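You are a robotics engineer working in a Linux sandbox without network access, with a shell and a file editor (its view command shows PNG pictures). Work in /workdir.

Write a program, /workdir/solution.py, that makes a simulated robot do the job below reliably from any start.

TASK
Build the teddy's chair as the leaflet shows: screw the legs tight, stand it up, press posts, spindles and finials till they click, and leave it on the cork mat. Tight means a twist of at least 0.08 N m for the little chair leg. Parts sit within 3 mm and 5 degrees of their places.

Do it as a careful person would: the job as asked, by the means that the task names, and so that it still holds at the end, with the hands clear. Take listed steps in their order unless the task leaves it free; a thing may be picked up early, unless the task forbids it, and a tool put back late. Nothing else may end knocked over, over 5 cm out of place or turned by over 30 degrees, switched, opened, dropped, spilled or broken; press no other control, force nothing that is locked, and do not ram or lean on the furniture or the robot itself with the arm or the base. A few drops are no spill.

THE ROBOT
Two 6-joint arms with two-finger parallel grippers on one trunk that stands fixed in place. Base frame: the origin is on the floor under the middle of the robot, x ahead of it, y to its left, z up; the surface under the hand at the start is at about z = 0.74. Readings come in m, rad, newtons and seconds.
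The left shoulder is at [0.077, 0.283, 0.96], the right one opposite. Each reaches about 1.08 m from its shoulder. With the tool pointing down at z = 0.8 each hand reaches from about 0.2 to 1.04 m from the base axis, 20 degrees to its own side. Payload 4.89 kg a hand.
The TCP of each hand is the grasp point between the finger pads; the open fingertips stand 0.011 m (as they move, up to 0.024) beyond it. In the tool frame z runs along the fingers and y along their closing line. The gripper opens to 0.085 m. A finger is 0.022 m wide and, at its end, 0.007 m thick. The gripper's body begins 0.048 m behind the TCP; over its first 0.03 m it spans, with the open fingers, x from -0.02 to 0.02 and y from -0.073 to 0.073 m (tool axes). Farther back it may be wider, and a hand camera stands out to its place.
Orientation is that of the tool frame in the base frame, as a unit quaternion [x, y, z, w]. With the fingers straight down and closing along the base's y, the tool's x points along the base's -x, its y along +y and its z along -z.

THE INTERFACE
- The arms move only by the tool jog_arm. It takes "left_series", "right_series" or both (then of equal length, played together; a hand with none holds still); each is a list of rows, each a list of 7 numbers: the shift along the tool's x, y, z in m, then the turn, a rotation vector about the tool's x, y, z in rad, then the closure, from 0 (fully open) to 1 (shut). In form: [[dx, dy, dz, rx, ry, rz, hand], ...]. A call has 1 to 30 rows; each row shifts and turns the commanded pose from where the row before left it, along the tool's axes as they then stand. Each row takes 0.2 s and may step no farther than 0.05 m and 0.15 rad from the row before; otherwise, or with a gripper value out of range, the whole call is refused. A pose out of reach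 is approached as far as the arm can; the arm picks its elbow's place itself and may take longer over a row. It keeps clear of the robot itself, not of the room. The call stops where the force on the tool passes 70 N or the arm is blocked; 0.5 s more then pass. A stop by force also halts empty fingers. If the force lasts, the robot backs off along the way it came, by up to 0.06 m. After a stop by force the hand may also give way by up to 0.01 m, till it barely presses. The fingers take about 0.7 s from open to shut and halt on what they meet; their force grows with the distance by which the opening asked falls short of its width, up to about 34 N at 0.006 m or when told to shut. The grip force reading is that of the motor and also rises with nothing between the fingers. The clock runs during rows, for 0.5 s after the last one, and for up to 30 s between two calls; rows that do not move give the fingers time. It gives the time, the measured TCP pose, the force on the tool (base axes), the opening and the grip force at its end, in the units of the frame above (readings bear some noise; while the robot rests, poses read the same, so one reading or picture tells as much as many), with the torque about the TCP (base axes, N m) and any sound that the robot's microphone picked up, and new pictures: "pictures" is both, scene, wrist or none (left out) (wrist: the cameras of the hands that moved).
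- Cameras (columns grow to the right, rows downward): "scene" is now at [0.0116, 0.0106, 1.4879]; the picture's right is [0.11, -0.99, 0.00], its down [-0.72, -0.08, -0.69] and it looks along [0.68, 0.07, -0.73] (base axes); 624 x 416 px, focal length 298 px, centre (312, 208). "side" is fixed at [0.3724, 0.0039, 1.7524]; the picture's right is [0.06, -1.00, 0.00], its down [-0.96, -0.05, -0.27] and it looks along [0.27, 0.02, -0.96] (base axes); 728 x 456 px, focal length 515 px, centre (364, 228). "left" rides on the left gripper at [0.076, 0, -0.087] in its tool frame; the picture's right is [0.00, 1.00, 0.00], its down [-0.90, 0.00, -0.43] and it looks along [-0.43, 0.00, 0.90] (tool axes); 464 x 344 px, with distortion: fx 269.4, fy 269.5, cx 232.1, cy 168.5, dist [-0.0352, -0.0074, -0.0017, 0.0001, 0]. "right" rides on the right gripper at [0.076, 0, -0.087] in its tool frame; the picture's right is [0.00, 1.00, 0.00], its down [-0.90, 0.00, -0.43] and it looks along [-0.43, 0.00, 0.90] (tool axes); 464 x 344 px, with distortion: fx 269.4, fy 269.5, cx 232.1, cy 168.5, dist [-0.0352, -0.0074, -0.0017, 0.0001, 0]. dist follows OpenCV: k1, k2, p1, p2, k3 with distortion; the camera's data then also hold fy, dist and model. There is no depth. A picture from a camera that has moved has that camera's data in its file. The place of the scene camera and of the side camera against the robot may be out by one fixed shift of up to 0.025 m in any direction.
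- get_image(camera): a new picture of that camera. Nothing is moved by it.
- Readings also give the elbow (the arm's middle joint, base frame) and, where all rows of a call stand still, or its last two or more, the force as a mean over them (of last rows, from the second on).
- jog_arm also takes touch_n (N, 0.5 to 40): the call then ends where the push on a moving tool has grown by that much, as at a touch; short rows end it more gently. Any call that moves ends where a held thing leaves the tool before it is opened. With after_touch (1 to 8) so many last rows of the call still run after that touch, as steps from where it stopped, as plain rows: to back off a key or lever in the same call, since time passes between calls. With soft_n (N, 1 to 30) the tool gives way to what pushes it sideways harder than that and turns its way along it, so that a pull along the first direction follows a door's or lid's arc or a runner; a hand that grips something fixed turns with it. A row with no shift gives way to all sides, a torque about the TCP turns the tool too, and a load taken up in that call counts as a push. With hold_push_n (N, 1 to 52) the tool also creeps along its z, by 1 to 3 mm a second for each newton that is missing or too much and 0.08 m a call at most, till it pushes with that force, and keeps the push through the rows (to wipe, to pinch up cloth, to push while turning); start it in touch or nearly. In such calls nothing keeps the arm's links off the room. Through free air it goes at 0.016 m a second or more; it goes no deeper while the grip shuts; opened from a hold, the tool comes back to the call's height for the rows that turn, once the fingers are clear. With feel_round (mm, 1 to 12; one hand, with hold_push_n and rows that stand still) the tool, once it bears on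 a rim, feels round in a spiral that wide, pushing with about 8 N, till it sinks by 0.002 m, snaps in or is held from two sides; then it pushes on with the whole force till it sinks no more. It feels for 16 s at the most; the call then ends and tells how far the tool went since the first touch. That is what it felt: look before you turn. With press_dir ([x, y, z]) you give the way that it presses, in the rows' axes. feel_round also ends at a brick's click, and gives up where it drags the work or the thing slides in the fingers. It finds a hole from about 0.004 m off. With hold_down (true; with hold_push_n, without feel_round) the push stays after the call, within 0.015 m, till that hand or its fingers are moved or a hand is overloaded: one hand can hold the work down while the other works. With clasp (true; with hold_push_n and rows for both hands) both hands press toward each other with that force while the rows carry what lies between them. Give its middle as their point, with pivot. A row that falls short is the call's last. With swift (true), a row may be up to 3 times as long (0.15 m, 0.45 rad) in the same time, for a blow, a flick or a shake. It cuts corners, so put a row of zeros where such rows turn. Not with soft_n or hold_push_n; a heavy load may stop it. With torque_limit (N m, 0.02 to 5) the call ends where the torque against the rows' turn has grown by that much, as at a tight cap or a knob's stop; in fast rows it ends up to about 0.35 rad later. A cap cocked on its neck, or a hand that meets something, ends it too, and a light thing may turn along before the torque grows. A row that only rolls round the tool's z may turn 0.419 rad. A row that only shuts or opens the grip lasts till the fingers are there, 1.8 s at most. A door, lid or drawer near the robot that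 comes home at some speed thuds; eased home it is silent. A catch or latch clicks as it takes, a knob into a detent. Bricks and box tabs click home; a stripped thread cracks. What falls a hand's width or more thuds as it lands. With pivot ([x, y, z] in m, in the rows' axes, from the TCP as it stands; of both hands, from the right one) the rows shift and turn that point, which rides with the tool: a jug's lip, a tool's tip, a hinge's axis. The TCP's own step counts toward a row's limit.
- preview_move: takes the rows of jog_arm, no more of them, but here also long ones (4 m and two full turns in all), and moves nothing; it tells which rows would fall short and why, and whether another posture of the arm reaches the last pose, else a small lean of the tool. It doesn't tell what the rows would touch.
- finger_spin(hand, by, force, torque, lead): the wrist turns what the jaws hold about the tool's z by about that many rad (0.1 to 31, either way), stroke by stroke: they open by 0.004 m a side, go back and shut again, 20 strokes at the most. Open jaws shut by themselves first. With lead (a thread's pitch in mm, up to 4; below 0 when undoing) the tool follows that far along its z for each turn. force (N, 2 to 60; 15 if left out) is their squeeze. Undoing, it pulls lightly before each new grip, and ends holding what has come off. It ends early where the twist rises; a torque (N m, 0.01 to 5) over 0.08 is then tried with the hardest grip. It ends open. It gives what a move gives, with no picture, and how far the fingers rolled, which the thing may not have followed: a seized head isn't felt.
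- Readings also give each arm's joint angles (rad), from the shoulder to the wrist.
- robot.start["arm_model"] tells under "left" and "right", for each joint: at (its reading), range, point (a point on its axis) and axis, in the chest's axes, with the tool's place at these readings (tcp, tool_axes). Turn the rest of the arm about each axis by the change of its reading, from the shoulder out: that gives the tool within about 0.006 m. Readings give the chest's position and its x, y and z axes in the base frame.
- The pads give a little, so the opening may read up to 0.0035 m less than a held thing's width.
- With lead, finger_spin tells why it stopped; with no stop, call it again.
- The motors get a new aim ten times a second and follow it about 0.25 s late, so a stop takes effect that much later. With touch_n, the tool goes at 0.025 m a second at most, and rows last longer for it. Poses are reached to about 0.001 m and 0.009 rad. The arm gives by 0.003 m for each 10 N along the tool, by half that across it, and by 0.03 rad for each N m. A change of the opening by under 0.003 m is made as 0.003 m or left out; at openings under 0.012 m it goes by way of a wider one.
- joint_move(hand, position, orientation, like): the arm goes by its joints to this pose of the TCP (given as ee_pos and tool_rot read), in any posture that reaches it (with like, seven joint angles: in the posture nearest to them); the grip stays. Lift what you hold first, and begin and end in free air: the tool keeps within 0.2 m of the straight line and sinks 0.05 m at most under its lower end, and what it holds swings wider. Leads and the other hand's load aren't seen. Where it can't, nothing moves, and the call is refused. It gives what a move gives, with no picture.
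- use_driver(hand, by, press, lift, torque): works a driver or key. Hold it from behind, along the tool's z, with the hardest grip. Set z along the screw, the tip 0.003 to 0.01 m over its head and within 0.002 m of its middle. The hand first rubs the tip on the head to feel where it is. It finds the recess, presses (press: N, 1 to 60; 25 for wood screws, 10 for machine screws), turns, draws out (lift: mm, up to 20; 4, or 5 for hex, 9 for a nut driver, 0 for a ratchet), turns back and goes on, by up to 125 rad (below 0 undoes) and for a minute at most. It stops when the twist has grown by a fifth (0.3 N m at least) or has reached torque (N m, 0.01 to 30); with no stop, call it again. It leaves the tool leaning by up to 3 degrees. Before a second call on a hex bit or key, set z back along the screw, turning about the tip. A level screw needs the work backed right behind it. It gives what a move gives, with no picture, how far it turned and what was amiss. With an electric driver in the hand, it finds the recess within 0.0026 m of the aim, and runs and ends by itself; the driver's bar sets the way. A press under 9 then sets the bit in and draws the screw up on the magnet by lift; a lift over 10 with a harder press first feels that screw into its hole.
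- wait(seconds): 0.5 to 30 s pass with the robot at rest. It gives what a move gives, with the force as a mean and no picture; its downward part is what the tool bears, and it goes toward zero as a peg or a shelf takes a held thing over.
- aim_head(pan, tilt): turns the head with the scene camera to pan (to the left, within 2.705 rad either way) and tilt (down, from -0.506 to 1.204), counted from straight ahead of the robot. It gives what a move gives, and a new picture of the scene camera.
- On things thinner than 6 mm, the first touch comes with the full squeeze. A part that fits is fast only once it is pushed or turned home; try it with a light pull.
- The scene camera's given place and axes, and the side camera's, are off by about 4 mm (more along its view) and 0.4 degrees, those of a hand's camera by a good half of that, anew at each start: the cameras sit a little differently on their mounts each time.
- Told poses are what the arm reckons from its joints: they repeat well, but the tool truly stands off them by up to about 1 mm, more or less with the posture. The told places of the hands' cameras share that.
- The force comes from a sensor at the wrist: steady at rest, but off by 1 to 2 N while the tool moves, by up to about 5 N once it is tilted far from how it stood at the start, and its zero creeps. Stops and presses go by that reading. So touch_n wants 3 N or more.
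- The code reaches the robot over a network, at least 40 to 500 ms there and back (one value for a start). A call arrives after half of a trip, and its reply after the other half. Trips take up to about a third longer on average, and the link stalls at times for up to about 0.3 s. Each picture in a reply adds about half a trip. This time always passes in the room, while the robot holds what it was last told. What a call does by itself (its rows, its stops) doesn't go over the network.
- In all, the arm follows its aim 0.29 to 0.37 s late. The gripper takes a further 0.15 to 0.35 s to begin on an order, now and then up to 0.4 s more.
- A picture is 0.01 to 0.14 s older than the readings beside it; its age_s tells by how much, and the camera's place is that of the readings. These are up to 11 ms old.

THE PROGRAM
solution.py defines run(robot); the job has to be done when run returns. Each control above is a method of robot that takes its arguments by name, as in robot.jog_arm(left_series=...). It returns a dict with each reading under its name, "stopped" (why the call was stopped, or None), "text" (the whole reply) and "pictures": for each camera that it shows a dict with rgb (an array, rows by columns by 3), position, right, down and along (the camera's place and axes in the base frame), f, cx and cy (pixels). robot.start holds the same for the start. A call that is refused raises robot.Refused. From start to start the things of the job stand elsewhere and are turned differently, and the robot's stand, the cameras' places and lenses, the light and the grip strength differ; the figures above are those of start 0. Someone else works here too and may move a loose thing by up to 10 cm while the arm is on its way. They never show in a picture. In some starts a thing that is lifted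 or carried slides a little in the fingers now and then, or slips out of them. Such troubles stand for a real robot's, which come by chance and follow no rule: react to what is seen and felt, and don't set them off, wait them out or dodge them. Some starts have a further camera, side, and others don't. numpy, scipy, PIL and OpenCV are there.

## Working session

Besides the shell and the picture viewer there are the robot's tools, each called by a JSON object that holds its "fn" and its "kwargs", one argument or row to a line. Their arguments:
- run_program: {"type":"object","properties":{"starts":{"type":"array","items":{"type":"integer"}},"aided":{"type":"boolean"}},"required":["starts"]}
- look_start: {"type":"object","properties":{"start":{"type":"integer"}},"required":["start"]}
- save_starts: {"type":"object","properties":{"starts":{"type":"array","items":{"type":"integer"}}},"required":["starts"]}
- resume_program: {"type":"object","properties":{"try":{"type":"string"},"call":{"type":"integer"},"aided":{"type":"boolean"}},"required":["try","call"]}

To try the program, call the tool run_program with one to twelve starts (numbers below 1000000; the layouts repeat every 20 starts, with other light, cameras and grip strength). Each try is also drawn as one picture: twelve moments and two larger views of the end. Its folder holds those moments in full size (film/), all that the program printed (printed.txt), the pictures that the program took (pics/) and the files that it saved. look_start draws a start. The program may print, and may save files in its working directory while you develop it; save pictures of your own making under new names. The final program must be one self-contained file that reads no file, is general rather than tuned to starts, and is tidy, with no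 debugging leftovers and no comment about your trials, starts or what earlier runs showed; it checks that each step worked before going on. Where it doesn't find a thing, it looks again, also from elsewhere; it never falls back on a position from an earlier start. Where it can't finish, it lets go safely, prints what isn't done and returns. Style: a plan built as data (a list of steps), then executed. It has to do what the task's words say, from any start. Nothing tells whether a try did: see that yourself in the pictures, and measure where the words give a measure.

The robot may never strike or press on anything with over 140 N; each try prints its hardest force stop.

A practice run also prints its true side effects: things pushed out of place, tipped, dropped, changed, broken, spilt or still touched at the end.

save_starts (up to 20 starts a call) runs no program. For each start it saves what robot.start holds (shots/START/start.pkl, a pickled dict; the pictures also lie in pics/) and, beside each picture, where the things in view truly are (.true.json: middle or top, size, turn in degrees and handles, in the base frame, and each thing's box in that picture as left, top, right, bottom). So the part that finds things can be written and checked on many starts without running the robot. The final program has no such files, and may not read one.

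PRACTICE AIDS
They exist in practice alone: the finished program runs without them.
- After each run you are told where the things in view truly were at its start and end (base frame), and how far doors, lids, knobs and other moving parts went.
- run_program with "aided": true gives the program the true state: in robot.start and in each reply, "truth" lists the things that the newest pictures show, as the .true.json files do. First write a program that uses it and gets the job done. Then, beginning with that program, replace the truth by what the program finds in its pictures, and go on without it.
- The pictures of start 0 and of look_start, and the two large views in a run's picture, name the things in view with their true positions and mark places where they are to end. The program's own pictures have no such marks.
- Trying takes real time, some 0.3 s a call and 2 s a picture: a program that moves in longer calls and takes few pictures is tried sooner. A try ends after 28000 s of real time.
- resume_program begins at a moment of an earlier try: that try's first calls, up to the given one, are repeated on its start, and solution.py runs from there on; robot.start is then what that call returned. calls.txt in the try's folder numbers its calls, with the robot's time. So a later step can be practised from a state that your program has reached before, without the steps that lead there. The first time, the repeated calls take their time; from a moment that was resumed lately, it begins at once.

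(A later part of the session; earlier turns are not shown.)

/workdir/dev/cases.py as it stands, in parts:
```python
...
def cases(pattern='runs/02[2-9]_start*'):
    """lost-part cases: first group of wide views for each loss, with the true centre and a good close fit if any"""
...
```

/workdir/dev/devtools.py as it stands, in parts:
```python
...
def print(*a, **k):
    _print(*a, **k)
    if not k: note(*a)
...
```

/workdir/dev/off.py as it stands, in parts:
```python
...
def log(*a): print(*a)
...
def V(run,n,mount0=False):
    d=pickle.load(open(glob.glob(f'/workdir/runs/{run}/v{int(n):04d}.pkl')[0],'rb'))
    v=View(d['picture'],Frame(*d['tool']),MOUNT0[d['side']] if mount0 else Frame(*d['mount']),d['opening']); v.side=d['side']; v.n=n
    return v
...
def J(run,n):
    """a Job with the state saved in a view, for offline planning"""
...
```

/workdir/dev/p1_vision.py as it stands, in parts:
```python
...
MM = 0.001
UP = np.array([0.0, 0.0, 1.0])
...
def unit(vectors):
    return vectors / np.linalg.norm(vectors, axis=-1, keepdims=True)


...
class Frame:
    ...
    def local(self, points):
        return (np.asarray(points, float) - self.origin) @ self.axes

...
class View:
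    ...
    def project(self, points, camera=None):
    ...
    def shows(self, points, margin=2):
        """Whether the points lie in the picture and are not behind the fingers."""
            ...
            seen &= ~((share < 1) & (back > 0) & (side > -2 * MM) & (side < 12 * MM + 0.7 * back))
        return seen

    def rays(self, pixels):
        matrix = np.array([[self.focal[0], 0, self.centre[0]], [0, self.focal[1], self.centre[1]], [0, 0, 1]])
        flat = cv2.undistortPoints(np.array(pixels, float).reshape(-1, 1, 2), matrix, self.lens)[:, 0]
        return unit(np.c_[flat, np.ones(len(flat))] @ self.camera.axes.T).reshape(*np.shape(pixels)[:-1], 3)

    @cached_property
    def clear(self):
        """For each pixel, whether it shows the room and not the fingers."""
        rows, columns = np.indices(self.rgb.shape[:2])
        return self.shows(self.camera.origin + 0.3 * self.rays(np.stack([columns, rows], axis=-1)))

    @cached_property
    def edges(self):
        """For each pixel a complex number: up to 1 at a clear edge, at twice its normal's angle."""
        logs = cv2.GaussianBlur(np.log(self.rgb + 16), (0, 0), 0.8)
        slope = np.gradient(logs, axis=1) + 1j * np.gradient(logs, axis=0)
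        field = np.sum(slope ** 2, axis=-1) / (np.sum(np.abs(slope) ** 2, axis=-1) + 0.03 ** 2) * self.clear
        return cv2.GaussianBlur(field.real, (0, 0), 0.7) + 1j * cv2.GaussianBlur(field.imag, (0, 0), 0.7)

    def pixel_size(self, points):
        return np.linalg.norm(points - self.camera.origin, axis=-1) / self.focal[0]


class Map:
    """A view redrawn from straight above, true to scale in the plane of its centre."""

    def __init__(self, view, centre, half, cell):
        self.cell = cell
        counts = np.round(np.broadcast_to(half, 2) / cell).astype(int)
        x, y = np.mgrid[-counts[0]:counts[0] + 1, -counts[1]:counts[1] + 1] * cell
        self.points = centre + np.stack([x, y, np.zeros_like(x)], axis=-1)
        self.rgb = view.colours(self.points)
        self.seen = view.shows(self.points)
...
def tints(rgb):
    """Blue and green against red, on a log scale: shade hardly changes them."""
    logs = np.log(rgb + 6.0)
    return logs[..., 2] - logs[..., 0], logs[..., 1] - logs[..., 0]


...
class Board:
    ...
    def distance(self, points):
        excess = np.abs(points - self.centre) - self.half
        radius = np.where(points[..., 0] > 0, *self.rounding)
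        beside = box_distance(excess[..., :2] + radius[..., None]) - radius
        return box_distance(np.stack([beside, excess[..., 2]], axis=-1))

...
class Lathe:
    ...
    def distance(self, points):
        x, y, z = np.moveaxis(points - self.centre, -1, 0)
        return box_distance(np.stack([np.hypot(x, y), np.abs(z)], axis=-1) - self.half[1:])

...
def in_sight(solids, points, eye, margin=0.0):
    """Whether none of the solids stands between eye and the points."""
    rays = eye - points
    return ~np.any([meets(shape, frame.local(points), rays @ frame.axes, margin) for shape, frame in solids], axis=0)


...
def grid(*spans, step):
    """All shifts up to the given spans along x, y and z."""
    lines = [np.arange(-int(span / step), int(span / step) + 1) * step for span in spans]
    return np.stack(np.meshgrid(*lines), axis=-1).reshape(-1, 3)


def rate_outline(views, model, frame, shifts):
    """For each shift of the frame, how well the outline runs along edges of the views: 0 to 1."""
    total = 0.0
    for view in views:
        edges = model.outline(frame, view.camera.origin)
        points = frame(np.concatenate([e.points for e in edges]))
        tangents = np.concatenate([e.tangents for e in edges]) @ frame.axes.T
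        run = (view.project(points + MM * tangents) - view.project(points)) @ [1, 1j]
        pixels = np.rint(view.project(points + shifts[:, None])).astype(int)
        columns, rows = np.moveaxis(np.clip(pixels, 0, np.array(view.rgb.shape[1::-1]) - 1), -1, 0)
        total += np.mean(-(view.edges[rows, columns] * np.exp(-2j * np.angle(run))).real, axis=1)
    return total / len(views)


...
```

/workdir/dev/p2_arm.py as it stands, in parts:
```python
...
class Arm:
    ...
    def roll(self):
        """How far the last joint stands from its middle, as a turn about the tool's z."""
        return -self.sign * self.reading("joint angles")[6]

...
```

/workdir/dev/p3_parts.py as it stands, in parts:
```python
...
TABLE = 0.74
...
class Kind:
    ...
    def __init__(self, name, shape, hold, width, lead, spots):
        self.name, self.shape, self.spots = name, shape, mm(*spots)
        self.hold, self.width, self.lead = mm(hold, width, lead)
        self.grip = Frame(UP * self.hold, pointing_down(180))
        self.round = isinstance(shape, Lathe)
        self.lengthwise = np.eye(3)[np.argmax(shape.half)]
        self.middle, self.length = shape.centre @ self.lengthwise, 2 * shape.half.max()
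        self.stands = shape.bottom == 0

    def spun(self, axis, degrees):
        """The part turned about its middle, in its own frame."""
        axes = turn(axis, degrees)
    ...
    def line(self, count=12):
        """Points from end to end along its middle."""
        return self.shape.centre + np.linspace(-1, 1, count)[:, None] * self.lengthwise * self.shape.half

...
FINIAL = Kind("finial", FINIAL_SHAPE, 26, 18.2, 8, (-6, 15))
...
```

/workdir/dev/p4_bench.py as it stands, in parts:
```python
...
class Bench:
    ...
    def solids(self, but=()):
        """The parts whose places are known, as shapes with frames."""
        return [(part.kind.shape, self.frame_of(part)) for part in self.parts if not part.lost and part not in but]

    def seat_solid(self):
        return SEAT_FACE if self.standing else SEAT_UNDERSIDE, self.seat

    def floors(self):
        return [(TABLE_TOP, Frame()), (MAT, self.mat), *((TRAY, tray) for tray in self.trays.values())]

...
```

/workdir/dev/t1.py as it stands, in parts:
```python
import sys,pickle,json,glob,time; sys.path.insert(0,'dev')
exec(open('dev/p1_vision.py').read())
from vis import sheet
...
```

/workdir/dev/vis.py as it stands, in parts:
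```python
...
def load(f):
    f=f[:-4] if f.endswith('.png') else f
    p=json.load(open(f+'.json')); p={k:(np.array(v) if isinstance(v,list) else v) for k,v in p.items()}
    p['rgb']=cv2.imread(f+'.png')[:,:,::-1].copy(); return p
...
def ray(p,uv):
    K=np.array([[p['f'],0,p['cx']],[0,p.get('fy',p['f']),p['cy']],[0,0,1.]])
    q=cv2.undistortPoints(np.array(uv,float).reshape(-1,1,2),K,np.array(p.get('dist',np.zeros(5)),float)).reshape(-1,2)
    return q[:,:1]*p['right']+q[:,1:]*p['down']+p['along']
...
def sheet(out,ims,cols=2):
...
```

View /workdir/tmp/o.png

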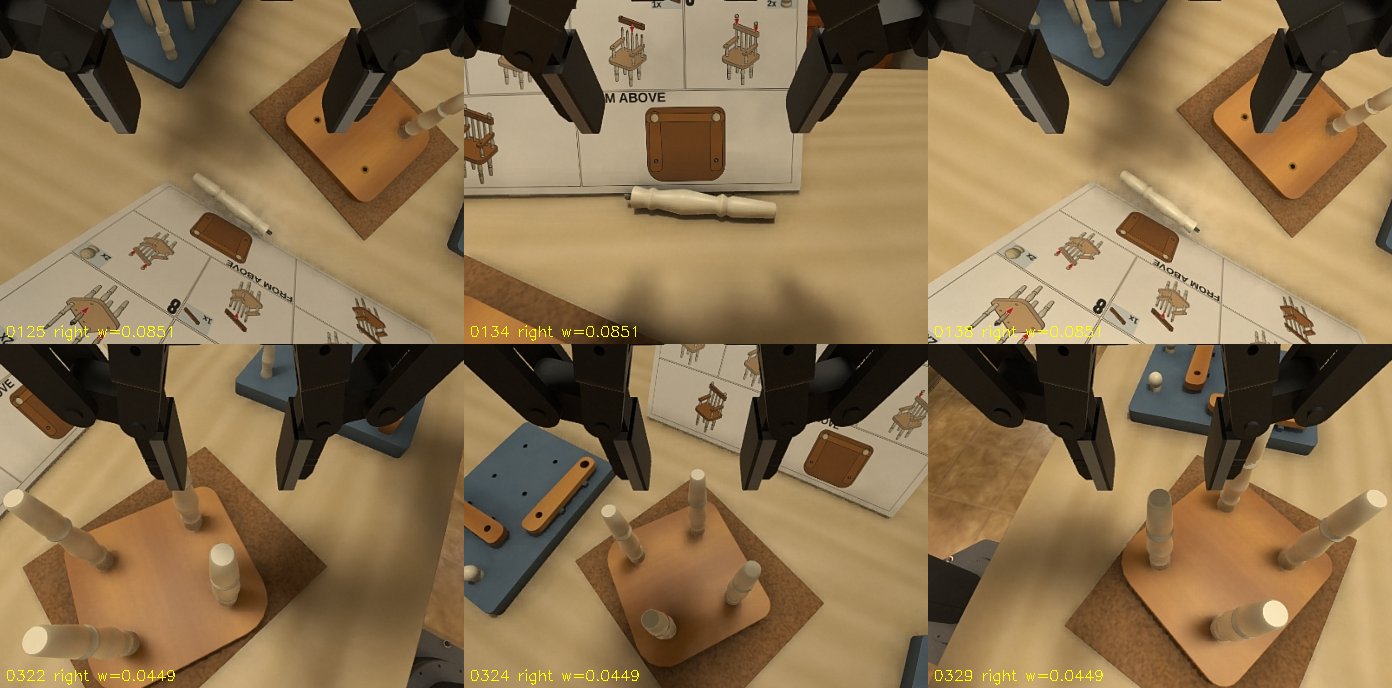

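```bash
cd /workdir && cp -r dev dev_bak_022 && python3 - <<'E'
p='dev/p1_vision.py'; s=open(p).read()
old=s[s.index("    @cached_property\n    def clear(self):"):s.index("    def pixel_size(self, points):")]
new='''    @cached_property
    def all_rays(self):
        return self.rays(np.stack(np.indices(self.rgb.shape[:2])[::-1], axis=-1))

    @cached_property
    def clear(self):
        """For each pixel, whether it shows the room and not the fingers."""
        return self.shows(self.camera.origin + 0.3 * self.all_rays)

    def edge_field(self, scale):
        """For each pixel a complex number: up to 1 at a clear edge, at twice its normal's angle."""
        logs = cv2.GaussianBlur(np.log(self.rgb + 16), (0, 0), 0.8 * scale)
        slope = (np.gradient(logs, axis=1) + 1j * np.gradient(logs, axis=0)) * scale
        field = np.sum(slope ** 2, axis=-1) / (np.sum(np.abs(slope) ** 2, axis=-1) + 0.03 ** 2) * self.clear
        real, imaginary = (cv2.GaussianBlur(part, (0, 0), 0.7 * scale) for part in (field.real, field.imag))
        return real + 1j * imaginary

    @cached_property
    def edges(self):
        return self.edge_field(1)

    def read(self, image, pixels):
        """The image's values at these pixels, or at its border where they lie beyond."""
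        columns, rows = np.moveaxis(np.clip(np.rint(pixels), 0, np.array(image.shape[1::-1]) - 1).astype(int), -1, 0)
        return image[rows, columns]

'''
s=s.replace(old,new)
old=s[s.index("        pixels = np.rint(view.project(points + shifts[:, None])).astype(int)"):s.index("    return total / len(views)")]
s=s.replace(old,'''        found = view.read(view.edges, view.project(points + shifts[:, None]))
        total += np.mean(-(found * np.exp(-2j * np.angle(run))).real, axis=1)
''')
open(p,'w').write(s)
E
cat > dev/p4z_scan.py <<'E'


# ---------------------------------------------------------------- spotting a part in pictures

CORNERS = np.array(list(itertools.product((-1, 1), repeat=3)))
NEUTRAL = 0.25

# Where a part may be: its middle, the way along it, and the evidence for that.
Lead = namedtuple("Lead", "evidence centre lengthwise")


class Scan:
    """A view with the known things struck out, in which to look for a part of one kind."""

    def __init__(self, view, kind, parts, seat, floors):
        self.view, self.kind, self.seat, self.eye = view, kind, seat, view.camera.origin
        drop = (self.eye[2] - TABLE) / np.maximum(-view.all_rays[..., 2], 0.05)
        self.range = np.percentile(drop[view.clear], 30)
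        self.edges = view.edge_field(max(1.0, 0.4 / self.range))
        struck = np.uint8(~view.clear)
        for shape, frame in parts:
            corners = frame(shape.centre + CORNERS * (shape.half + MM))
            if view.camera.local(corners)[:, 2].min() > 0.02:
                cv2.fillConvexPoly(struck, cv2.convexHull(np.rint(view.project(corners)).astype(np.int32)), 1)
        self.free = struck == 0
        for shape, frame in (seat, *floors):
            for depth in (0, shape.top - shape.bottom):
                rim = np.rint(view.project(frame(shape.rim - UP * depth))).astype(np.int32)
                cv2.polylines(struck, [rim], True, 1, 3)
        self.struck = struck > 0
        ground = self.eye + drop[..., None] * view.all_rays
        table = self.free & (np.abs(ground[..., 0] - seat[1].origin[0]) < 0.2) & (np.abs(ground[..., 1]) < 0.62)
        table &= in_sight([seat, *floors], ground, self.eye, 5 * MM)
        blue, green = (tint - np.median(tint[table if table.any() else view.clear])
                       for tint in tints(cv2.GaussianBlur(view.rgb, (0, 0), 0.8)))
        if kind.round:
            self.wood = (blue > -0.2) & (blue < 0.42) & (np.abs(green) < 0.2)
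        else:
            self.wood = (blue < -0.2) & (green < -0.08)

    def alignment(self, edges, struck, angle):
        return np.where(struck, NEUTRAL, np.maximum(-(edges * np.exp(-2j * angle)).real, 0))

    @cached_property
    def bars(self):
        """Pairs of rays through places where wood lies between two parallel edges."""
        height, width = self.struck.shape
        side, ball = int(np.hypot(height, width)), self.kind is FINIAL
        ratings = []
        for degrees in range(0, 180, 5):
            onto = cv2.getRotationMatrix2D((width / 2, height / 2), degrees, 1)
            onto[:, 2] += (side - width) / 2, (side - height) / 2
            layers = np.dstack([self.alignment(self.edges, self.struck, np.radians(degrees)), self.wood & self.free])
            layers = cv2.warpAffine(layers.astype(np.float32), onto, (side, side))
            rating = []
            for scale in self.view.focal[0] / self.range * 1.2 ** np.arange(-2, 4):
                flank, wood = cv2.split(cv2.blur(layers, (int((0.1 if ball else 0.35) * self.kind.length * scale) * 2 + 1, 1)))
                half = int(round(np.median(self.kind.girth) * scale))
                rating.append(np.minimum(np.roll(flank, half, 0), np.roll(flank, -half, 0)) * wood)
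            ratings.append(cv2.warpAffine(np.max(rating, axis=0), onto, (width, height), flags=cv2.WARP_INVERSE_MAP | 1))
        rating = np.mean(ratings, axis=0) if ball else np.max(ratings, axis=0)
        bars = []
        while len(bars) < 5 and rating.max() > 0.2:
            row, column = np.unravel_index(np.argmax(rating), rating.shape)
            angle = np.radians(5 * np.argmax([layer[row, column] for layer in ratings]))
            run = np.array([np.cos(angle), np.sin(angle)])
            bars.append(self.view.rays([column, row] + np.outer((0, 10), run)))
            DBG.append((self.view.n, rating.max(), column, row, np.degrees(angle)))
            reach = self.view.focal[0] / self.range * np.array([self.kind.length / 2, self.kind.girth.max()])
            cv2.ellipse(rating, (int(column), int(row)), (int(reach[0]), int(reach[1])), np.degrees(angle), 0, 360, 0, -1)
        return bars

    def evidence(self, centres, axes, share=1.0):
        """How much the picture speaks for, or against, this share of a part with these middles and axes."""
        view, kind = self.view, self.kind
        rays = unit(centres - self.eye)
        steps = np.linspace(-0.45, 0.45, len(kind.girth)) * kind.length
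        girth, steps = np.full(len(steps), np.median(kind.girth)), steps * share
        if kind is FINIAL:
            angles = np.linspace(0, np.pi, len(steps), endpoint=False)[:, None]
            first = unit(np.cross(rays, view.camera.axes[:, 1]))[:, None]
            axes, steps = first * np.cos(angles) + np.cross(rays[:, None], first) * np.sin(angles), 0 * steps
        else:
            axes = axes[:, None]
        points = centres[:, None] + steps[:, None] * axes
        across = np.cross(axes, rays[:, None])
        middle, *flanks = (view.project(points + side * girth[:, None] * unit(across)) for side in (0, 1, -1))
        angle = np.angle((view.project(points + MM * axes) - middle) @ [1, 1j])
        sides = [self.alignment(view.read(self.edges, flank), view.read(self.struck, flank), angle) for flank in flanks]
        seen = view.read(self.free, middle) * in_sight([self.seat], points, self.eye) * np.linalg.norm(across, axis=-1)
        count = np.maximum(seen.sum(axis=1), 1e-3)
        left, right, wood = (np.sum(seen * values, axis=1) / count for values in (*sides, view.read(self.wood, middle)))
        return (np.sqrt(left * right) * wood - NEUTRAL) * seen.mean(axis=1)


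def follow_bar(scans, source, bar, floors):
    """The likeliest place of a part that one scan shows as this bar."""
    kind, (ray, beside) = source.kind, bar
    heights = np.arange(TABLE + 4 * MM, source.seat[1].origin[2] + 0.1, 3 * MM)
    leans = np.radians([0] if kind is FINIAL else np.arange(-80, 81, 5))
    sideways = unit(beside - (beside @ ray) * ray)
    centres = np.repeat(source.eye + np.outer((heights - source.eye[2]) / min(ray[2], -0.05), ray), len(leans), axis=0)
    axes = np.tile(np.outer(np.cos(leans), sideways) + np.outer(np.sin(leans), ray), (len(heights), 1))

    def best(centres, axes, share):
        ends = centres[:, None] + np.linspace(-0.5, 0.5, 5)[:, None] * share * kind.length * axes[:, None]
        gap = np.min([shape.distance(frame.local(ends)) for shape, frame in floors], axis=(0, 2)) - np.median(kind.girth)
        evidence = sum(scan.evidence(centres, axes, share) for scan in scans)
        evidence -= np.clip(gap / 0.15, 0, 0.2) + np.maximum(-gap - 8 * MM, 0) / 0.02 + 0.05 * np.abs(axes[:, 2])
        k = np.argmax(evidence)
        return Lead(evidence[k], centres[k], axes[k])

    lead = best(centres, axes, 0.6)
    for _ in range(2):
        shifts = np.outer(np.linspace(-0.35, 0.35, 29) * kind.length, lead.lengthwise)
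        lead = best(lead.centre + shifts, np.tile(lead.lengthwise, (len(shifts), 1)), 1.0)
        steps = grid(1, 1, 1, step=1)
        shifts, turns = np.repeat(steps, len(steps), axis=0), np.tile(steps, (len(steps), 1))
        lead = best(lead.centre + 1.2 * MM * shifts, unit(lead.lengthwise + 0.03 * turns), 1.0)
    return lead
E
python3 - <<'E'
p='/workdir/dev/p3_parts.py'; s=open(p).read()
s=s.replace('''        self.stands = shape.bottom == 0
''','''        self.stands = shape.bottom == 0
        self.girth = (np.interp(self.line()[:, 2], shape.heights, shape.radii) if self.round
                      else np.full(12, np.sort(shape.half)[1]))
''')
open(p,'w').write(s)
E
cat > tmp/s1.py <<'E'
exec(open('/workdir/dev/off.py').read())
C=pickle.load(open('/workdir/tmp/cases.pkl','rb'))
for i in (map(int,sys.argv[1:]) if sys.argv[1:] else range(len(C))):
    run,k,ns,t=C[i]
    if t['centre'][2]<0.5: continue
    j=J(run,ns[0]); DBG=[]; part=j.parts[k]; kind=part.kind; t0=time.time()
    scans=[Scan(V(run,n),kind,j.solids([part]),j.seat_solid(),j.floors()[1:]) for n in ns]
    bars=[(s,b) for s in scans for b in s.bars]; t1=time.time()
    leads=sorted((follow_bar(scans,s,b,[j.seat_solid(),*j.floors()]) for s,b in bars),key=lambda l:-l.evidence)
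    c=np.array(t['centre']); good=[l for l in leads if np.linalg.norm(l.centre-c)<0.025]; bad=[l for l in leads if np.linalg.norm(l.centre-c)>0.05]
    print(i,kind.name,len(bars),f'{t1-t0:.0f}s {time.time()-t1:.0f}s','GOOD',len(good),[(round(float(l.evidence),2),(l.centre-c)/MM,l.lengthwise) for l in good[:1]],'BAD',[(round(float(l.evidence),2),np.round(l.centre/MM)) for l in bad[:2]],flush=True)
E
python3 tmp/s1.py 2>&1 | sed 's/array//g'
```

```text
Traceback (most recent call last):
  File "/workdir/tmp/s1.py", line 7, in <module>
    scans=[Scan(V(run,n),kind,j.solids([part]),j.seat_solid(),j.floors()[1:]) for n in ns]
                ~^^^^^^^
  File "<string>", line 11, in V
IndexError: list index out of range
```

```bash
cd /workdir && sed -i 's/\brun,k,ns,t=/rn,k,ns,t=/; s/J(run,/J(rn,/; s/V(run,/V(rn,/' tmp/s1.py && python3 tmp/s1.py 2>&1 | sed 's/array//g; s/  */ /g'
```

```text
0 leg 60 8s 12s GOOD 16 [(3.0, ([ 3.46, -2.47, -5.88]), ([0.15, 0.99, 0.05]))] BAD [(2.61, ([924., 235., 747.])), (2.6, ([927., 52., 745.]))]
1 short post 60 8s 18s GOOD 3 [(1.21, ([-7.57, 3.1 , -4.08]), ([ 0.17, -0.98, -0.05]))] BAD [(3.5, ([570., 85., 740.])), (3.5, ([570., 82., 742.]))]
2 armrest 60 8s 18s GOOD 15 [(3.02, ([ 0.42, -1.12, -0.24]), ([ 0.99, -0.14, 0. ]))] BAD [(0.66, ([1563., 414., 751.])), (0.64, ([1568., 496., 747.]))]
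3 armrest 60 8s 19s GOOD 7 [(1.61, ([-0.79, 0.53, 0.12]), ([ 0.94, 0.33, -0.01]))] BAD [(0.66, ([1552., -179., 749.])), (0.66, ([1559., 425., 750.]))]
4 leg 60 8s 12s GOOD 10 [(3.02, ([ 1.11, 2.49, -1.17]), ([0.32, 0.94, 0.06]))] BAD [(2.24, ([ 898., -246., 744.])), (2.23, ([ 894., -268., 743.]))]
5 leg 60 7s 12s GOOD 14 [(3.31, ([ 0.87, -5.05, -2.89]), ([ 0.21, 0.98, -0.05]))] BAD [(2.05, ([ 893., -271., 745.])), (2.04, ([ 895., -260., 744.]))]
6 leg 60 7s 13s GOOD 0 [] BAD [(2.42, ([922., -63., 748.])), (2.42, ([923., -63., 746.]))]
7 leg 60 8s 13s GOOD 17 [(3.22, ([-3.79, 1.28, -0.97]), ([ 0.91, -0.32, 0.25]))] BAD [(2.41, ([922., -64., 749.])), (2.38, ([922., -64., 749.]))]
8 back post 60 8s 19s GOOD 3 [(1.34, ([-3.3 , 6.06, 0.18]), ([ 0.56, -0.82, 0.05]))] BAD [(2.44, ([546., 15., 745.])), (2.4, ([543., 8., 745.]))]
9 short post 60 8s 19s GOOD 12 [(2.08, ([ 0.48, -0.78, 0.58]), ([ 0.03, 0.98, -0.22]))] BAD [(2.23, ([542., 9., 743.])), (2.22, ([927., -76., 745.]))]
10 leg 60 8s 13s GOOD 13 [(2.56, ([-1.29, -3.48, -4.42]), ([0.18, 0.97, 0.13]))] BAD [(2.67, ([936., -94., 748.])), (2.67, ([937., -94., 747.]))]
11 leg 60 8s 13s GOOD 13 [(2.88, ([-3.28, 0.46, 1.18]), ([ 0.9 , -0.43, 0.06]))] BAD [(2.59, ([938., -95., 746.])), (2.59, ([937., -96., 747.]))]
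12 leg 60 8s 13s GOOD 12 [(2.76, ([0.98, 2.28, 3.07]), ([0.05, 0.93, 0.35]))] BAD [(2.76, ([937., -53., 744.])), (2.76, ([937., -56., 744.]))]
13 leg 60 8s 14s GOOD 3 [(1.0, ([ 0.33, -7.02, 8.23]), ([ 0.3 , -0.93, 0.21]))] BAD [(2.72, ([936., -71., 743.])), (2.72, ([935., -66., 745.]))]
15 short post 60 8s 20s GOOD 0 [] BAD [(3.3, ([ 538., -102., 741.])), (3.29, ([ 539., -114., 740.]))]
16 armrest 57 8s 18s GOOD 0 [] BAD [(1.07, ([ 664., -194., 744.])), (0.97, ([ 674., -193., 748.]))]
17 spindle 60 8s 19s GOOD 13 [(2.73, ([-0.8 , -0.52, 1.04]), ([ 0.35, -0.93, 0.08]))] BAD [(3.0, ([536., -95., 742.])), (2.97, ([ 537., -101., 746.]))]
18 back post 60 8s 18s GOOD 0 [] BAD [(3.21, ([649., 1., 741.])), (3.21, ([649., 2., 742.]))]
19 leg 60 8s 13s GOOD 12 [(4.01, ([-0.4 , -3.84, 1.78]), ([-0.17, -0.98, -0.06]))] BAD [(2.48, ([890., -19., 745.])), (2.48, ([891., -20., 744.]))]
21 armrest 60 7s 18s GOOD 7 [(1.92, ([ 0.25, -0.41, -7.84]), ([0.22, 0.98, 0. ]))] BAD [(0.69, ([1708., 456., 754.])), (0.62, ([1651., 185., 750.]))]
22 spindle 60 8s 18s GOOD 13 [(3.02, ([-12.73, -5.29, -3.96]), ([ 0.94, -0.32, 0.06]))] BAD [(2.6, ([635., -21., 743.])), (2.55, ([639., -11., 744.]))]
```

```bash
cd /workdir && cat > tmp/s2.py <<'E'
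exec(open('/workdir/dev/off.py').read())
C=pickle.load(open('/workdir/tmp/cases.pkl','rb'))
rn,k,ns,t=C[int(sys.argv[1])]
j=J(rn,ns[0]); part=j.parts[k]; kind=part.kind; ims=[]
for n in [ns[int(a)] for a in sys.argv[2:]]:
    DBG=[]; s=Scan(V(rn,n),kind,j.solids([part]),j.seat_solid(),j.floors()[1:]); s.bars
    im=np.clip(s.view.rgb[...,::-1],0,255).astype(np.uint8).copy()
    for _,r,c,w,a in DBG:
        d=20*np.array([np.cos(np.radians(a)),np.sin(np.radians(a))]); cv2.line(im,(int(c-d[0]),int(w-d[1])),(int(c+d[0]),int(w+d[1])),(0,0,255),1); cv2.putText(im,f'{r:.2f}',(int(c)+4,int(w)-4),0,.4,(255,0,0))
    e=np.repeat((np.abs(s.edges)*255).astype(np.uint8)[...,None],3,2); e[s.struck,0]=150; e[s.wood&~s.struck,2]|=64
    ims+=[im,e]
sheet('tmp/o.png',ims,4)
E
python3 tmp/s2.py 17 2 5 6 8
```

```text
(no output)
```

View /workdir/tmp/o.png

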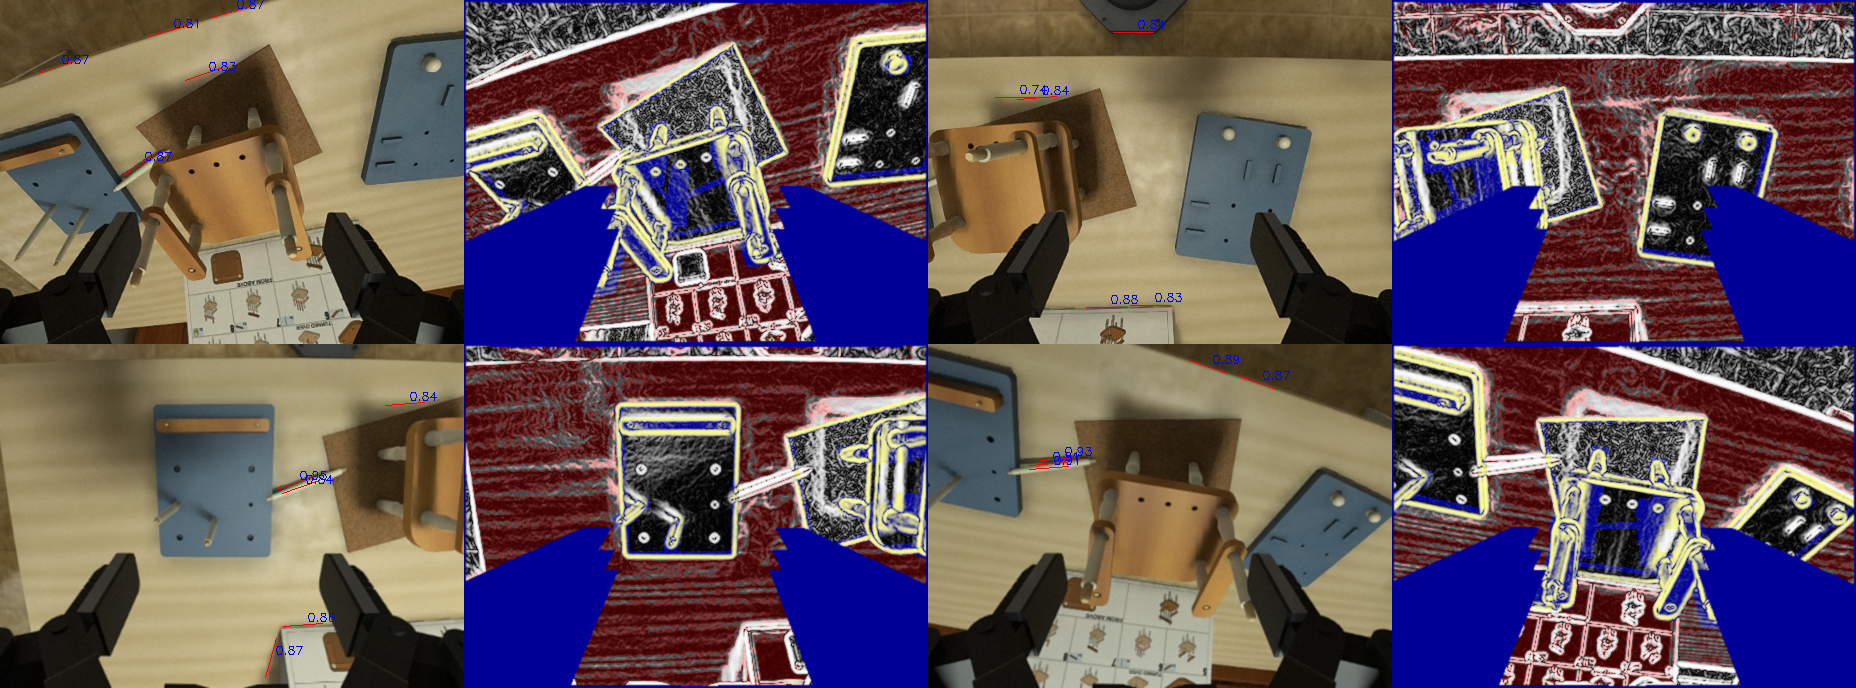

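```bash
cd /workdir && cat > dev/p4z_scan.py <<'E'


# ---------------------------------------------------------------- spotting a part in pictures

CORNERS = np.array(list(itertools.product((-1, 1), repeat=3)))
NEUTRAL = 0.2

# Where a part may be: its middle, the way along it, and the evidence for that.
Lead = namedtuple("Lead", "evidence centre lengthwise")


class Scan:
    """A view with the known things struck out, in which to look for a part of one kind.

    The turned parts are paler than what they lie on, and the flat ones redder.
    """

    def __init__(self, view, kind, parts, seat, floors):
        self.view, self.kind, self.seat, self.eye = view, kind, seat, view.camera.origin
        drop = (self.eye[2] - TABLE) / np.maximum(-view.all_rays[..., 2], 0.05)
        self.range = np.percentile(drop[view.clear], 30)
        blur = max(1.0, 0.4 / self.range)
        glow = cv2.GaussianBlur(np.log(view.rgb + 16) @ ([0.5, 0, 0.5] if kind.round else [1.6, 0, -0.6]), (0, 0), blur)
        self.slope = (np.gradient(glow, axis=1) + 1j * np.gradient(glow, axis=0)) * blur
        struck = np.uint8(~view.clear)
        for shape, frame in parts:
            corners = frame(shape.centre + CORNERS * (shape.half + MM))
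            if view.camera.local(corners)[:, 2].min() > 0.02:
                cv2.fillConvexPoly(struck, cv2.convexHull(np.rint(view.project(corners)).astype(np.int32)), 1)
        self.free = struck == 0
        for shape, frame in (seat, *floors):
            for depth in (0, shape.top - shape.bottom):
                rim = np.rint(view.project(frame(shape.rim - UP * depth))).astype(np.int32)
                cv2.polylines(struck, [rim], True, 1, 3)
        self.struck = struck > 0
        ground = self.eye + drop[..., None] * view.all_rays
        table = self.free & (np.abs(ground[..., 0] - seat[1].origin[0]) < 0.2) & (np.abs(ground[..., 1]) < 0.62)
        table &= in_sight([seat, *floors], ground, self.eye, 5 * MM)
        blue, green = (tint - np.median(tint[table if table.any() else view.clear])
                       for tint in tints(cv2.GaussianBlur(view.rgb, (0, 0), 0.8)))
        if kind.round:
            self.wood = (blue > -0.2) & (blue < 0.42) & (np.abs(green) < 0.2)
        else:
            self.wood = (blue < -0.2) & (green < -0.08)

    @staticmethod
    def flank(slope, struck, inward):
        """How much a slope looks like the part's edge, given the way into the part: 0 to 1."""
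        rise = np.maximum((slope * np.conj(inward)).real, 0)
        return np.where(struck, NEUTRAL, rise ** 4 / (np.abs(slope) ** 2 + EPS ** 2) ** 2)

    @cached_property
    def bars(self):
        """Pairs of rays through places where wood lies between two parallel edges."""
        height, width = self.struck.shape
        side, ball = int(np.hypot(height, width)), self.kind is FINIAL
        ratings = []
        for degrees in range(0, 180, 5):
            onto = cv2.getRotationMatrix2D((width / 2, height / 2), degrees, 1)
            onto[:, 2] += (side - width) / 2, (side - height) / 2
            layers = [self.flank(self.slope, self.struck, way * np.exp(1j * np.radians(degrees))) for way in (1j, -1j)]
            layers = cv2.warpAffine(np.dstack([*layers, self.wood & self.free]).astype(np.float32), onto, (side, side))
            rating = []
            for scale in self.view.focal[0] / self.range * 1.2 ** np.arange(-2, 4):
                length = int((0.1 if ball else 0.35) * self.kind.length * scale) * 2 + 1
                upper, lower, wood = cv2.split(cv2.blur(layers, (length, 1)))
                half = int(round(self.kind.girth * scale))
                rating.append(np.minimum(np.roll(upper, half, 0), np.roll(lower, -half, 0)) * wood)
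            ratings.append(cv2.warpAffine(np.max(rating, axis=0), onto, (width, height), flags=cv2.WARP_INVERSE_MAP | 1))
        rating = np.mean(ratings, axis=0) if ball else np.max(ratings, axis=0)
        bars = []
        while len(bars) < 4 and rating.max() > 0.22:
            row, column = np.unravel_index(np.argmax(rating), rating.shape)
            angle = np.radians(5 * np.argmax([layer[row, column] for layer in ratings]))
            run = np.array([np.cos(angle), np.sin(angle)])
            bars.append(self.view.rays([column, row] + np.outer((0, 10), run)))
            DBG.append((self.view.n, rating.max(), column, row, np.degrees(angle)))
            reach = self.view.focal[0] / self.range * np.array([self.kind.length / 2, 2 * self.kind.girth])
            cv2.ellipse(rating, (int(column), int(row)), (int(reach[0]), int(reach[1])), np.degrees(angle), 0, 360, 0, -1)
        return bars

    def evidence(self, centres, axes, share=1.0):
        """How much the picture speaks for, or against, this share of a part with these middles and axes."""
        view, kind = self.view, self.kind
        rays = unit(centres - self.eye)
        steps = np.linspace(-0.45, 0.45, 12) * kind.length * share
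        if kind is FINIAL:
            angles = np.linspace(0, np.pi, len(steps), endpoint=False)[:, None]
            first = unit(np.cross(rays, view.camera.axes[:, 1]))[:, None]
            axes, steps = first * np.cos(angles) + np.cross(rays[:, None], first) * np.sin(angles), 0 * steps
        else:
            axes = axes[:, None]
        points = centres[:, None] + steps[:, None] * axes
        across = np.cross(axes, rays[:, None])
        middle, *flanks = (view.project(points + side * kind.girth * unit(across)) for side in (0, 1, -1))
        sides = [self.flank(view.read(self.slope, flank), view.read(self.struck, flank),
                            np.exp(1j * np.angle((middle - flank) @ [1, 1j]))) for flank in flanks]
        seen = view.read(self.free, middle) * in_sight([self.seat], points, self.eye) * np.linalg.norm(across, axis=-1)
        count = np.maximum(seen.sum(axis=1), 1e-3)
        left, right, wood = (np.sum(seen * values, axis=1) / count for values in (*sides, view.read(self.wood, middle)))
        return (np.sqrt(left * right) * wood - NEUTRAL) * seen.mean(axis=1)


EPS = 0.02
def follow_bar(scans, source, bar, floors):
    """The likeliest place of a part that one scan shows as this bar."""
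    kind, (ray, beside) = source.kind, bar
    heights = np.arange(TABLE + 4 * MM, source.seat[1].origin[2] + 0.1, 3 * MM)
    leans = np.radians([0] if kind is FINIAL else np.arange(-80, 81, 5))
    sideways = unit(beside - (beside @ ray) * ray)
    centres = np.repeat(source.eye + np.outer((heights - source.eye[2]) / min(ray[2], -0.05), ray), len(leans), axis=0)
    axes = np.tile(np.outer(np.cos(leans), sideways) + np.outer(np.sin(leans), ray), (len(heights), 1))

    def best(centres, axes, share):
        ends = centres[:, None] + np.linspace(-0.5, 0.5, 5)[:, None] * share * kind.length * axes[:, None]
        gap = np.min([shape.distance(frame.local(ends)) for shape, frame in floors], axis=(0, 2)) - kind.girth
        evidence = sum(scan.evidence(centres, axes, share) for scan in scans)
        evidence -= np.clip(gap / 0.15, 0, 0.2) + np.maximum(-gap - 8 * MM, 0) / 0.02 + 0.05 * np.abs(axes[:, 2])
        k = np.argmax(evidence)
        return Lead(evidence[k], centres[k], axes[k])

    lead = best(centres, axes, 0.6)
    for _ in range(2):
        shifts = np.outer(np.linspace(-0.35, 0.35, 29) * kind.length, lead.lengthwise)
        lead = best(lead.centre + shifts, np.tile(lead.lengthwise, (len(shifts), 1)), 1.0)
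        steps = grid(1, 1, 1, step=1)
        shifts, turns = np.repeat(steps, len(steps), axis=0), np.tile(steps, (len(steps), 1))
        lead = best(lead.centre + 1.2 * MM * shifts, unit(lead.lengthwise + 0.03 * turns), 1.0)
    return lead
E
python3 - <<'E'
p='/workdir/dev/p3_parts.py'; s=open(p).read()
s=s.replace('''        self.girth = (np.interp(self.line()[:, 2], shape.heights, shape.radii) if self.round
                      else np.full(12, np.sort(shape.half)[1]))
''','''        self.girth = np.median(np.interp(self.line()[:, 2], shape.heights, shape.radii) if self.round else shape.half)
''')
open(p,'w').write(s)
E
sed -i 's/np.abs(s.edges)\*255/np.abs(s.slope)**2\/(np.abs(s.slope)**2+EPS**2)*255/' tmp/s2.py
(python3 tmp/s1.py 0 1 2 3 4 5 6 7 8 9 10 > tmp/a.txt 2>&1 &  python3 tmp/s1.py 11 12 13 15 16 17 18 19 21 22 > tmp/b.txt 2>&1; wait); cat tmp/a.txt tmp/b.txt | sed 's/array//g; s/  */ /g'
```

```text
0 leg 37 13s 8s GOOD 11 [(3.48, ([ 2.45, -4.56, -2.23]), ([-0.07, -1. , -0.06]))] BAD [(0.43, ([1040., 28., 768.])), (0.36, ([1040., -25., 772.]))]
1 short post 43 14s 13s GOOD 7 [(1.41, ([ 2.45, -1.04, -2.88]), ([ 0.16, -0.99, -0.04]))] BAD [(2.32, ([943., 13., 746.])), (2.31, ([941., 0., 750.]))]
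2 armrest 29 12s 9s GOOD 15 [(1.65, ([0.58, 0.97, 3. ]), ([ 0.98, -0.18, 0.03]))] BAD [(0.38, ([1366., -168., 862.])), (0.28, ([1632., 510., 752.]))]
3 armrest 21 12s 6s GOOD 5 [(1.24, ([ 0.12, -0.1 , 0.63]), ([0.94, 0.33, 0. ]))] BAD [(0.55, ([1628., -98., 753.])), (0.32, ([1629., 506., 753.]))]
4 leg 45 13s 10s GOOD 13 [(3.29, ([-0.71, -4.2 , 1.15]), ([0.3 , 0.95, 0.07]))] BAD [(0.61, ([ 906., -204., 751.])), (0.52, ([ 906., -190., 755.]))]
5 leg 44 12s 9s GOOD 12 [(3.81, ([ 0.67, -4.26, -2.04]), ([ 0.21, 0.98, -0.06]))] BAD [(0.52, ([ 906., -196., 751.])), (0.4, ([673., -88., 833.]))]
6 leg 36 12s 8s GOOD 0 [] BAD [(0.69, ([927., -67., 750.])), (0.6, ([1549., 102., 756.]))]
7 leg 39 13s 8s GOOD 14 [(3.61, ([-3.7 , 0.95, -1.33]), ([ 0.92, -0.32, 0.25]))] BAD [(0.7, ([920., -70., 758.])), (0.62, ([918., -70., 761.]))]
8 back post 38 12s 11s GOOD 7 [(1.46, ([ 2.92, -4.22, 1.89]), ([ 0.56, -0.83, 0.05]))] BAD [(1.35, ([925., -58., 750.])), (1.27, ([925., -62., 751.]))]
9 short post 40 13s 12s GOOD 6 [(2.29, ([ 0.64, -1.21, 1. ]), ([ 0.05, 0.96, -0.26]))] BAD [(1.59, ([922., -39., 748.])), (1.48, ([918., -39., 754.]))]
10 leg 37 12s 8s GOOD 11 [(2.61, ([-1.01, -3.87, -3.63]), ([0.12, 0.95, 0.29]))] BAD [(0.85, ([942., -88., 748.])), (0.77, ([943., -85., 747.]))]
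11 leg 41 13s 8s GOOD 15 [(3.08, ([-3.28, 0.46, 1.18]), ([ 0.9 , -0.43, 0.06]))] BAD [(0.87, ([ 957., -154., 750.])), (0.77, ([ 961., -154., 745.]))]
12 leg 41 12s 8s GOOD 11 [(2.76, ([0.92, 1.45, 2.73]), ([-0.03, -0.95, -0.3 ]))] BAD [(1.05, ([552., 148., 749.])), (0.98, ([733., 230., 790.]))]
13 leg 40 13s 8s GOOD 5 [(0.96, ([ 4.54, -7.38, 1.24]), ([ 0.37, -0.91, 0.17]))] BAD [(0.85, ([937., -61., 751.])), (0.84, ([938., -62., 750.]))]
15 short post 38 13s 12s GOOD 1 [(0.15, ([ 0.91, 0.34, 10.02]), ([ 0.01, -0.2 , 0.98]))] BAD [(2.17, ([ 946., -180., 746.])), (2.15, ([ 945., -180., 748.]))]
16 armrest 26 12s 8s GOOD 2 [(0.41, ([ 1.51, -6.04, 12.27]), ([-0.55, 0.83, -0.06]))] BAD [(0.41, ([1318., -336., 881.])), (0.19, ([1650., 374., 748.]))]
17 spindle 41 13s 12s GOOD 12 [(2.8, ([ 0.32, -2.29, 0.17]), ([ 0.36, -0.93, 0.04]))] BAD [(1.56, ([ 945., -191., 747.])), (1.55, ([ 945., -179., 746.]))]
18 back post 40 13s 13s GOOD 0 [] BAD [(1.69, ([ 999., -223., 753.])), (1.65, ([1002., -225., 749.]))]
19 leg 37 12s 8s GOOD 14 [(4.44, ([-0.19, -3.9 , 2.09]), ([0.18, 0.98, 0.05]))] BAD [(0.62, ([892., -14., 751.])), (0.61, ([891., -13., 753.]))]
21 armrest 23 13s 7s GOOD 9 [(2.19, ([ 0.99, 0.28, -5.91]), ([0.23, 0.97, 0.02]))] BAD [(0.74, ([1719., 453., 749.])), (0.69, ([1713., 201., 752.]))]
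22 spindle 44 12s 14s GOOD 12 [(2.27, ([ 6.25, -3.32, -1.78]), ([ 0.94, -0.33, -0.01]))] BAD [(1.39, ([1006., -109., 749.])), (1.38, ([1009., -107., 745.]))]
```

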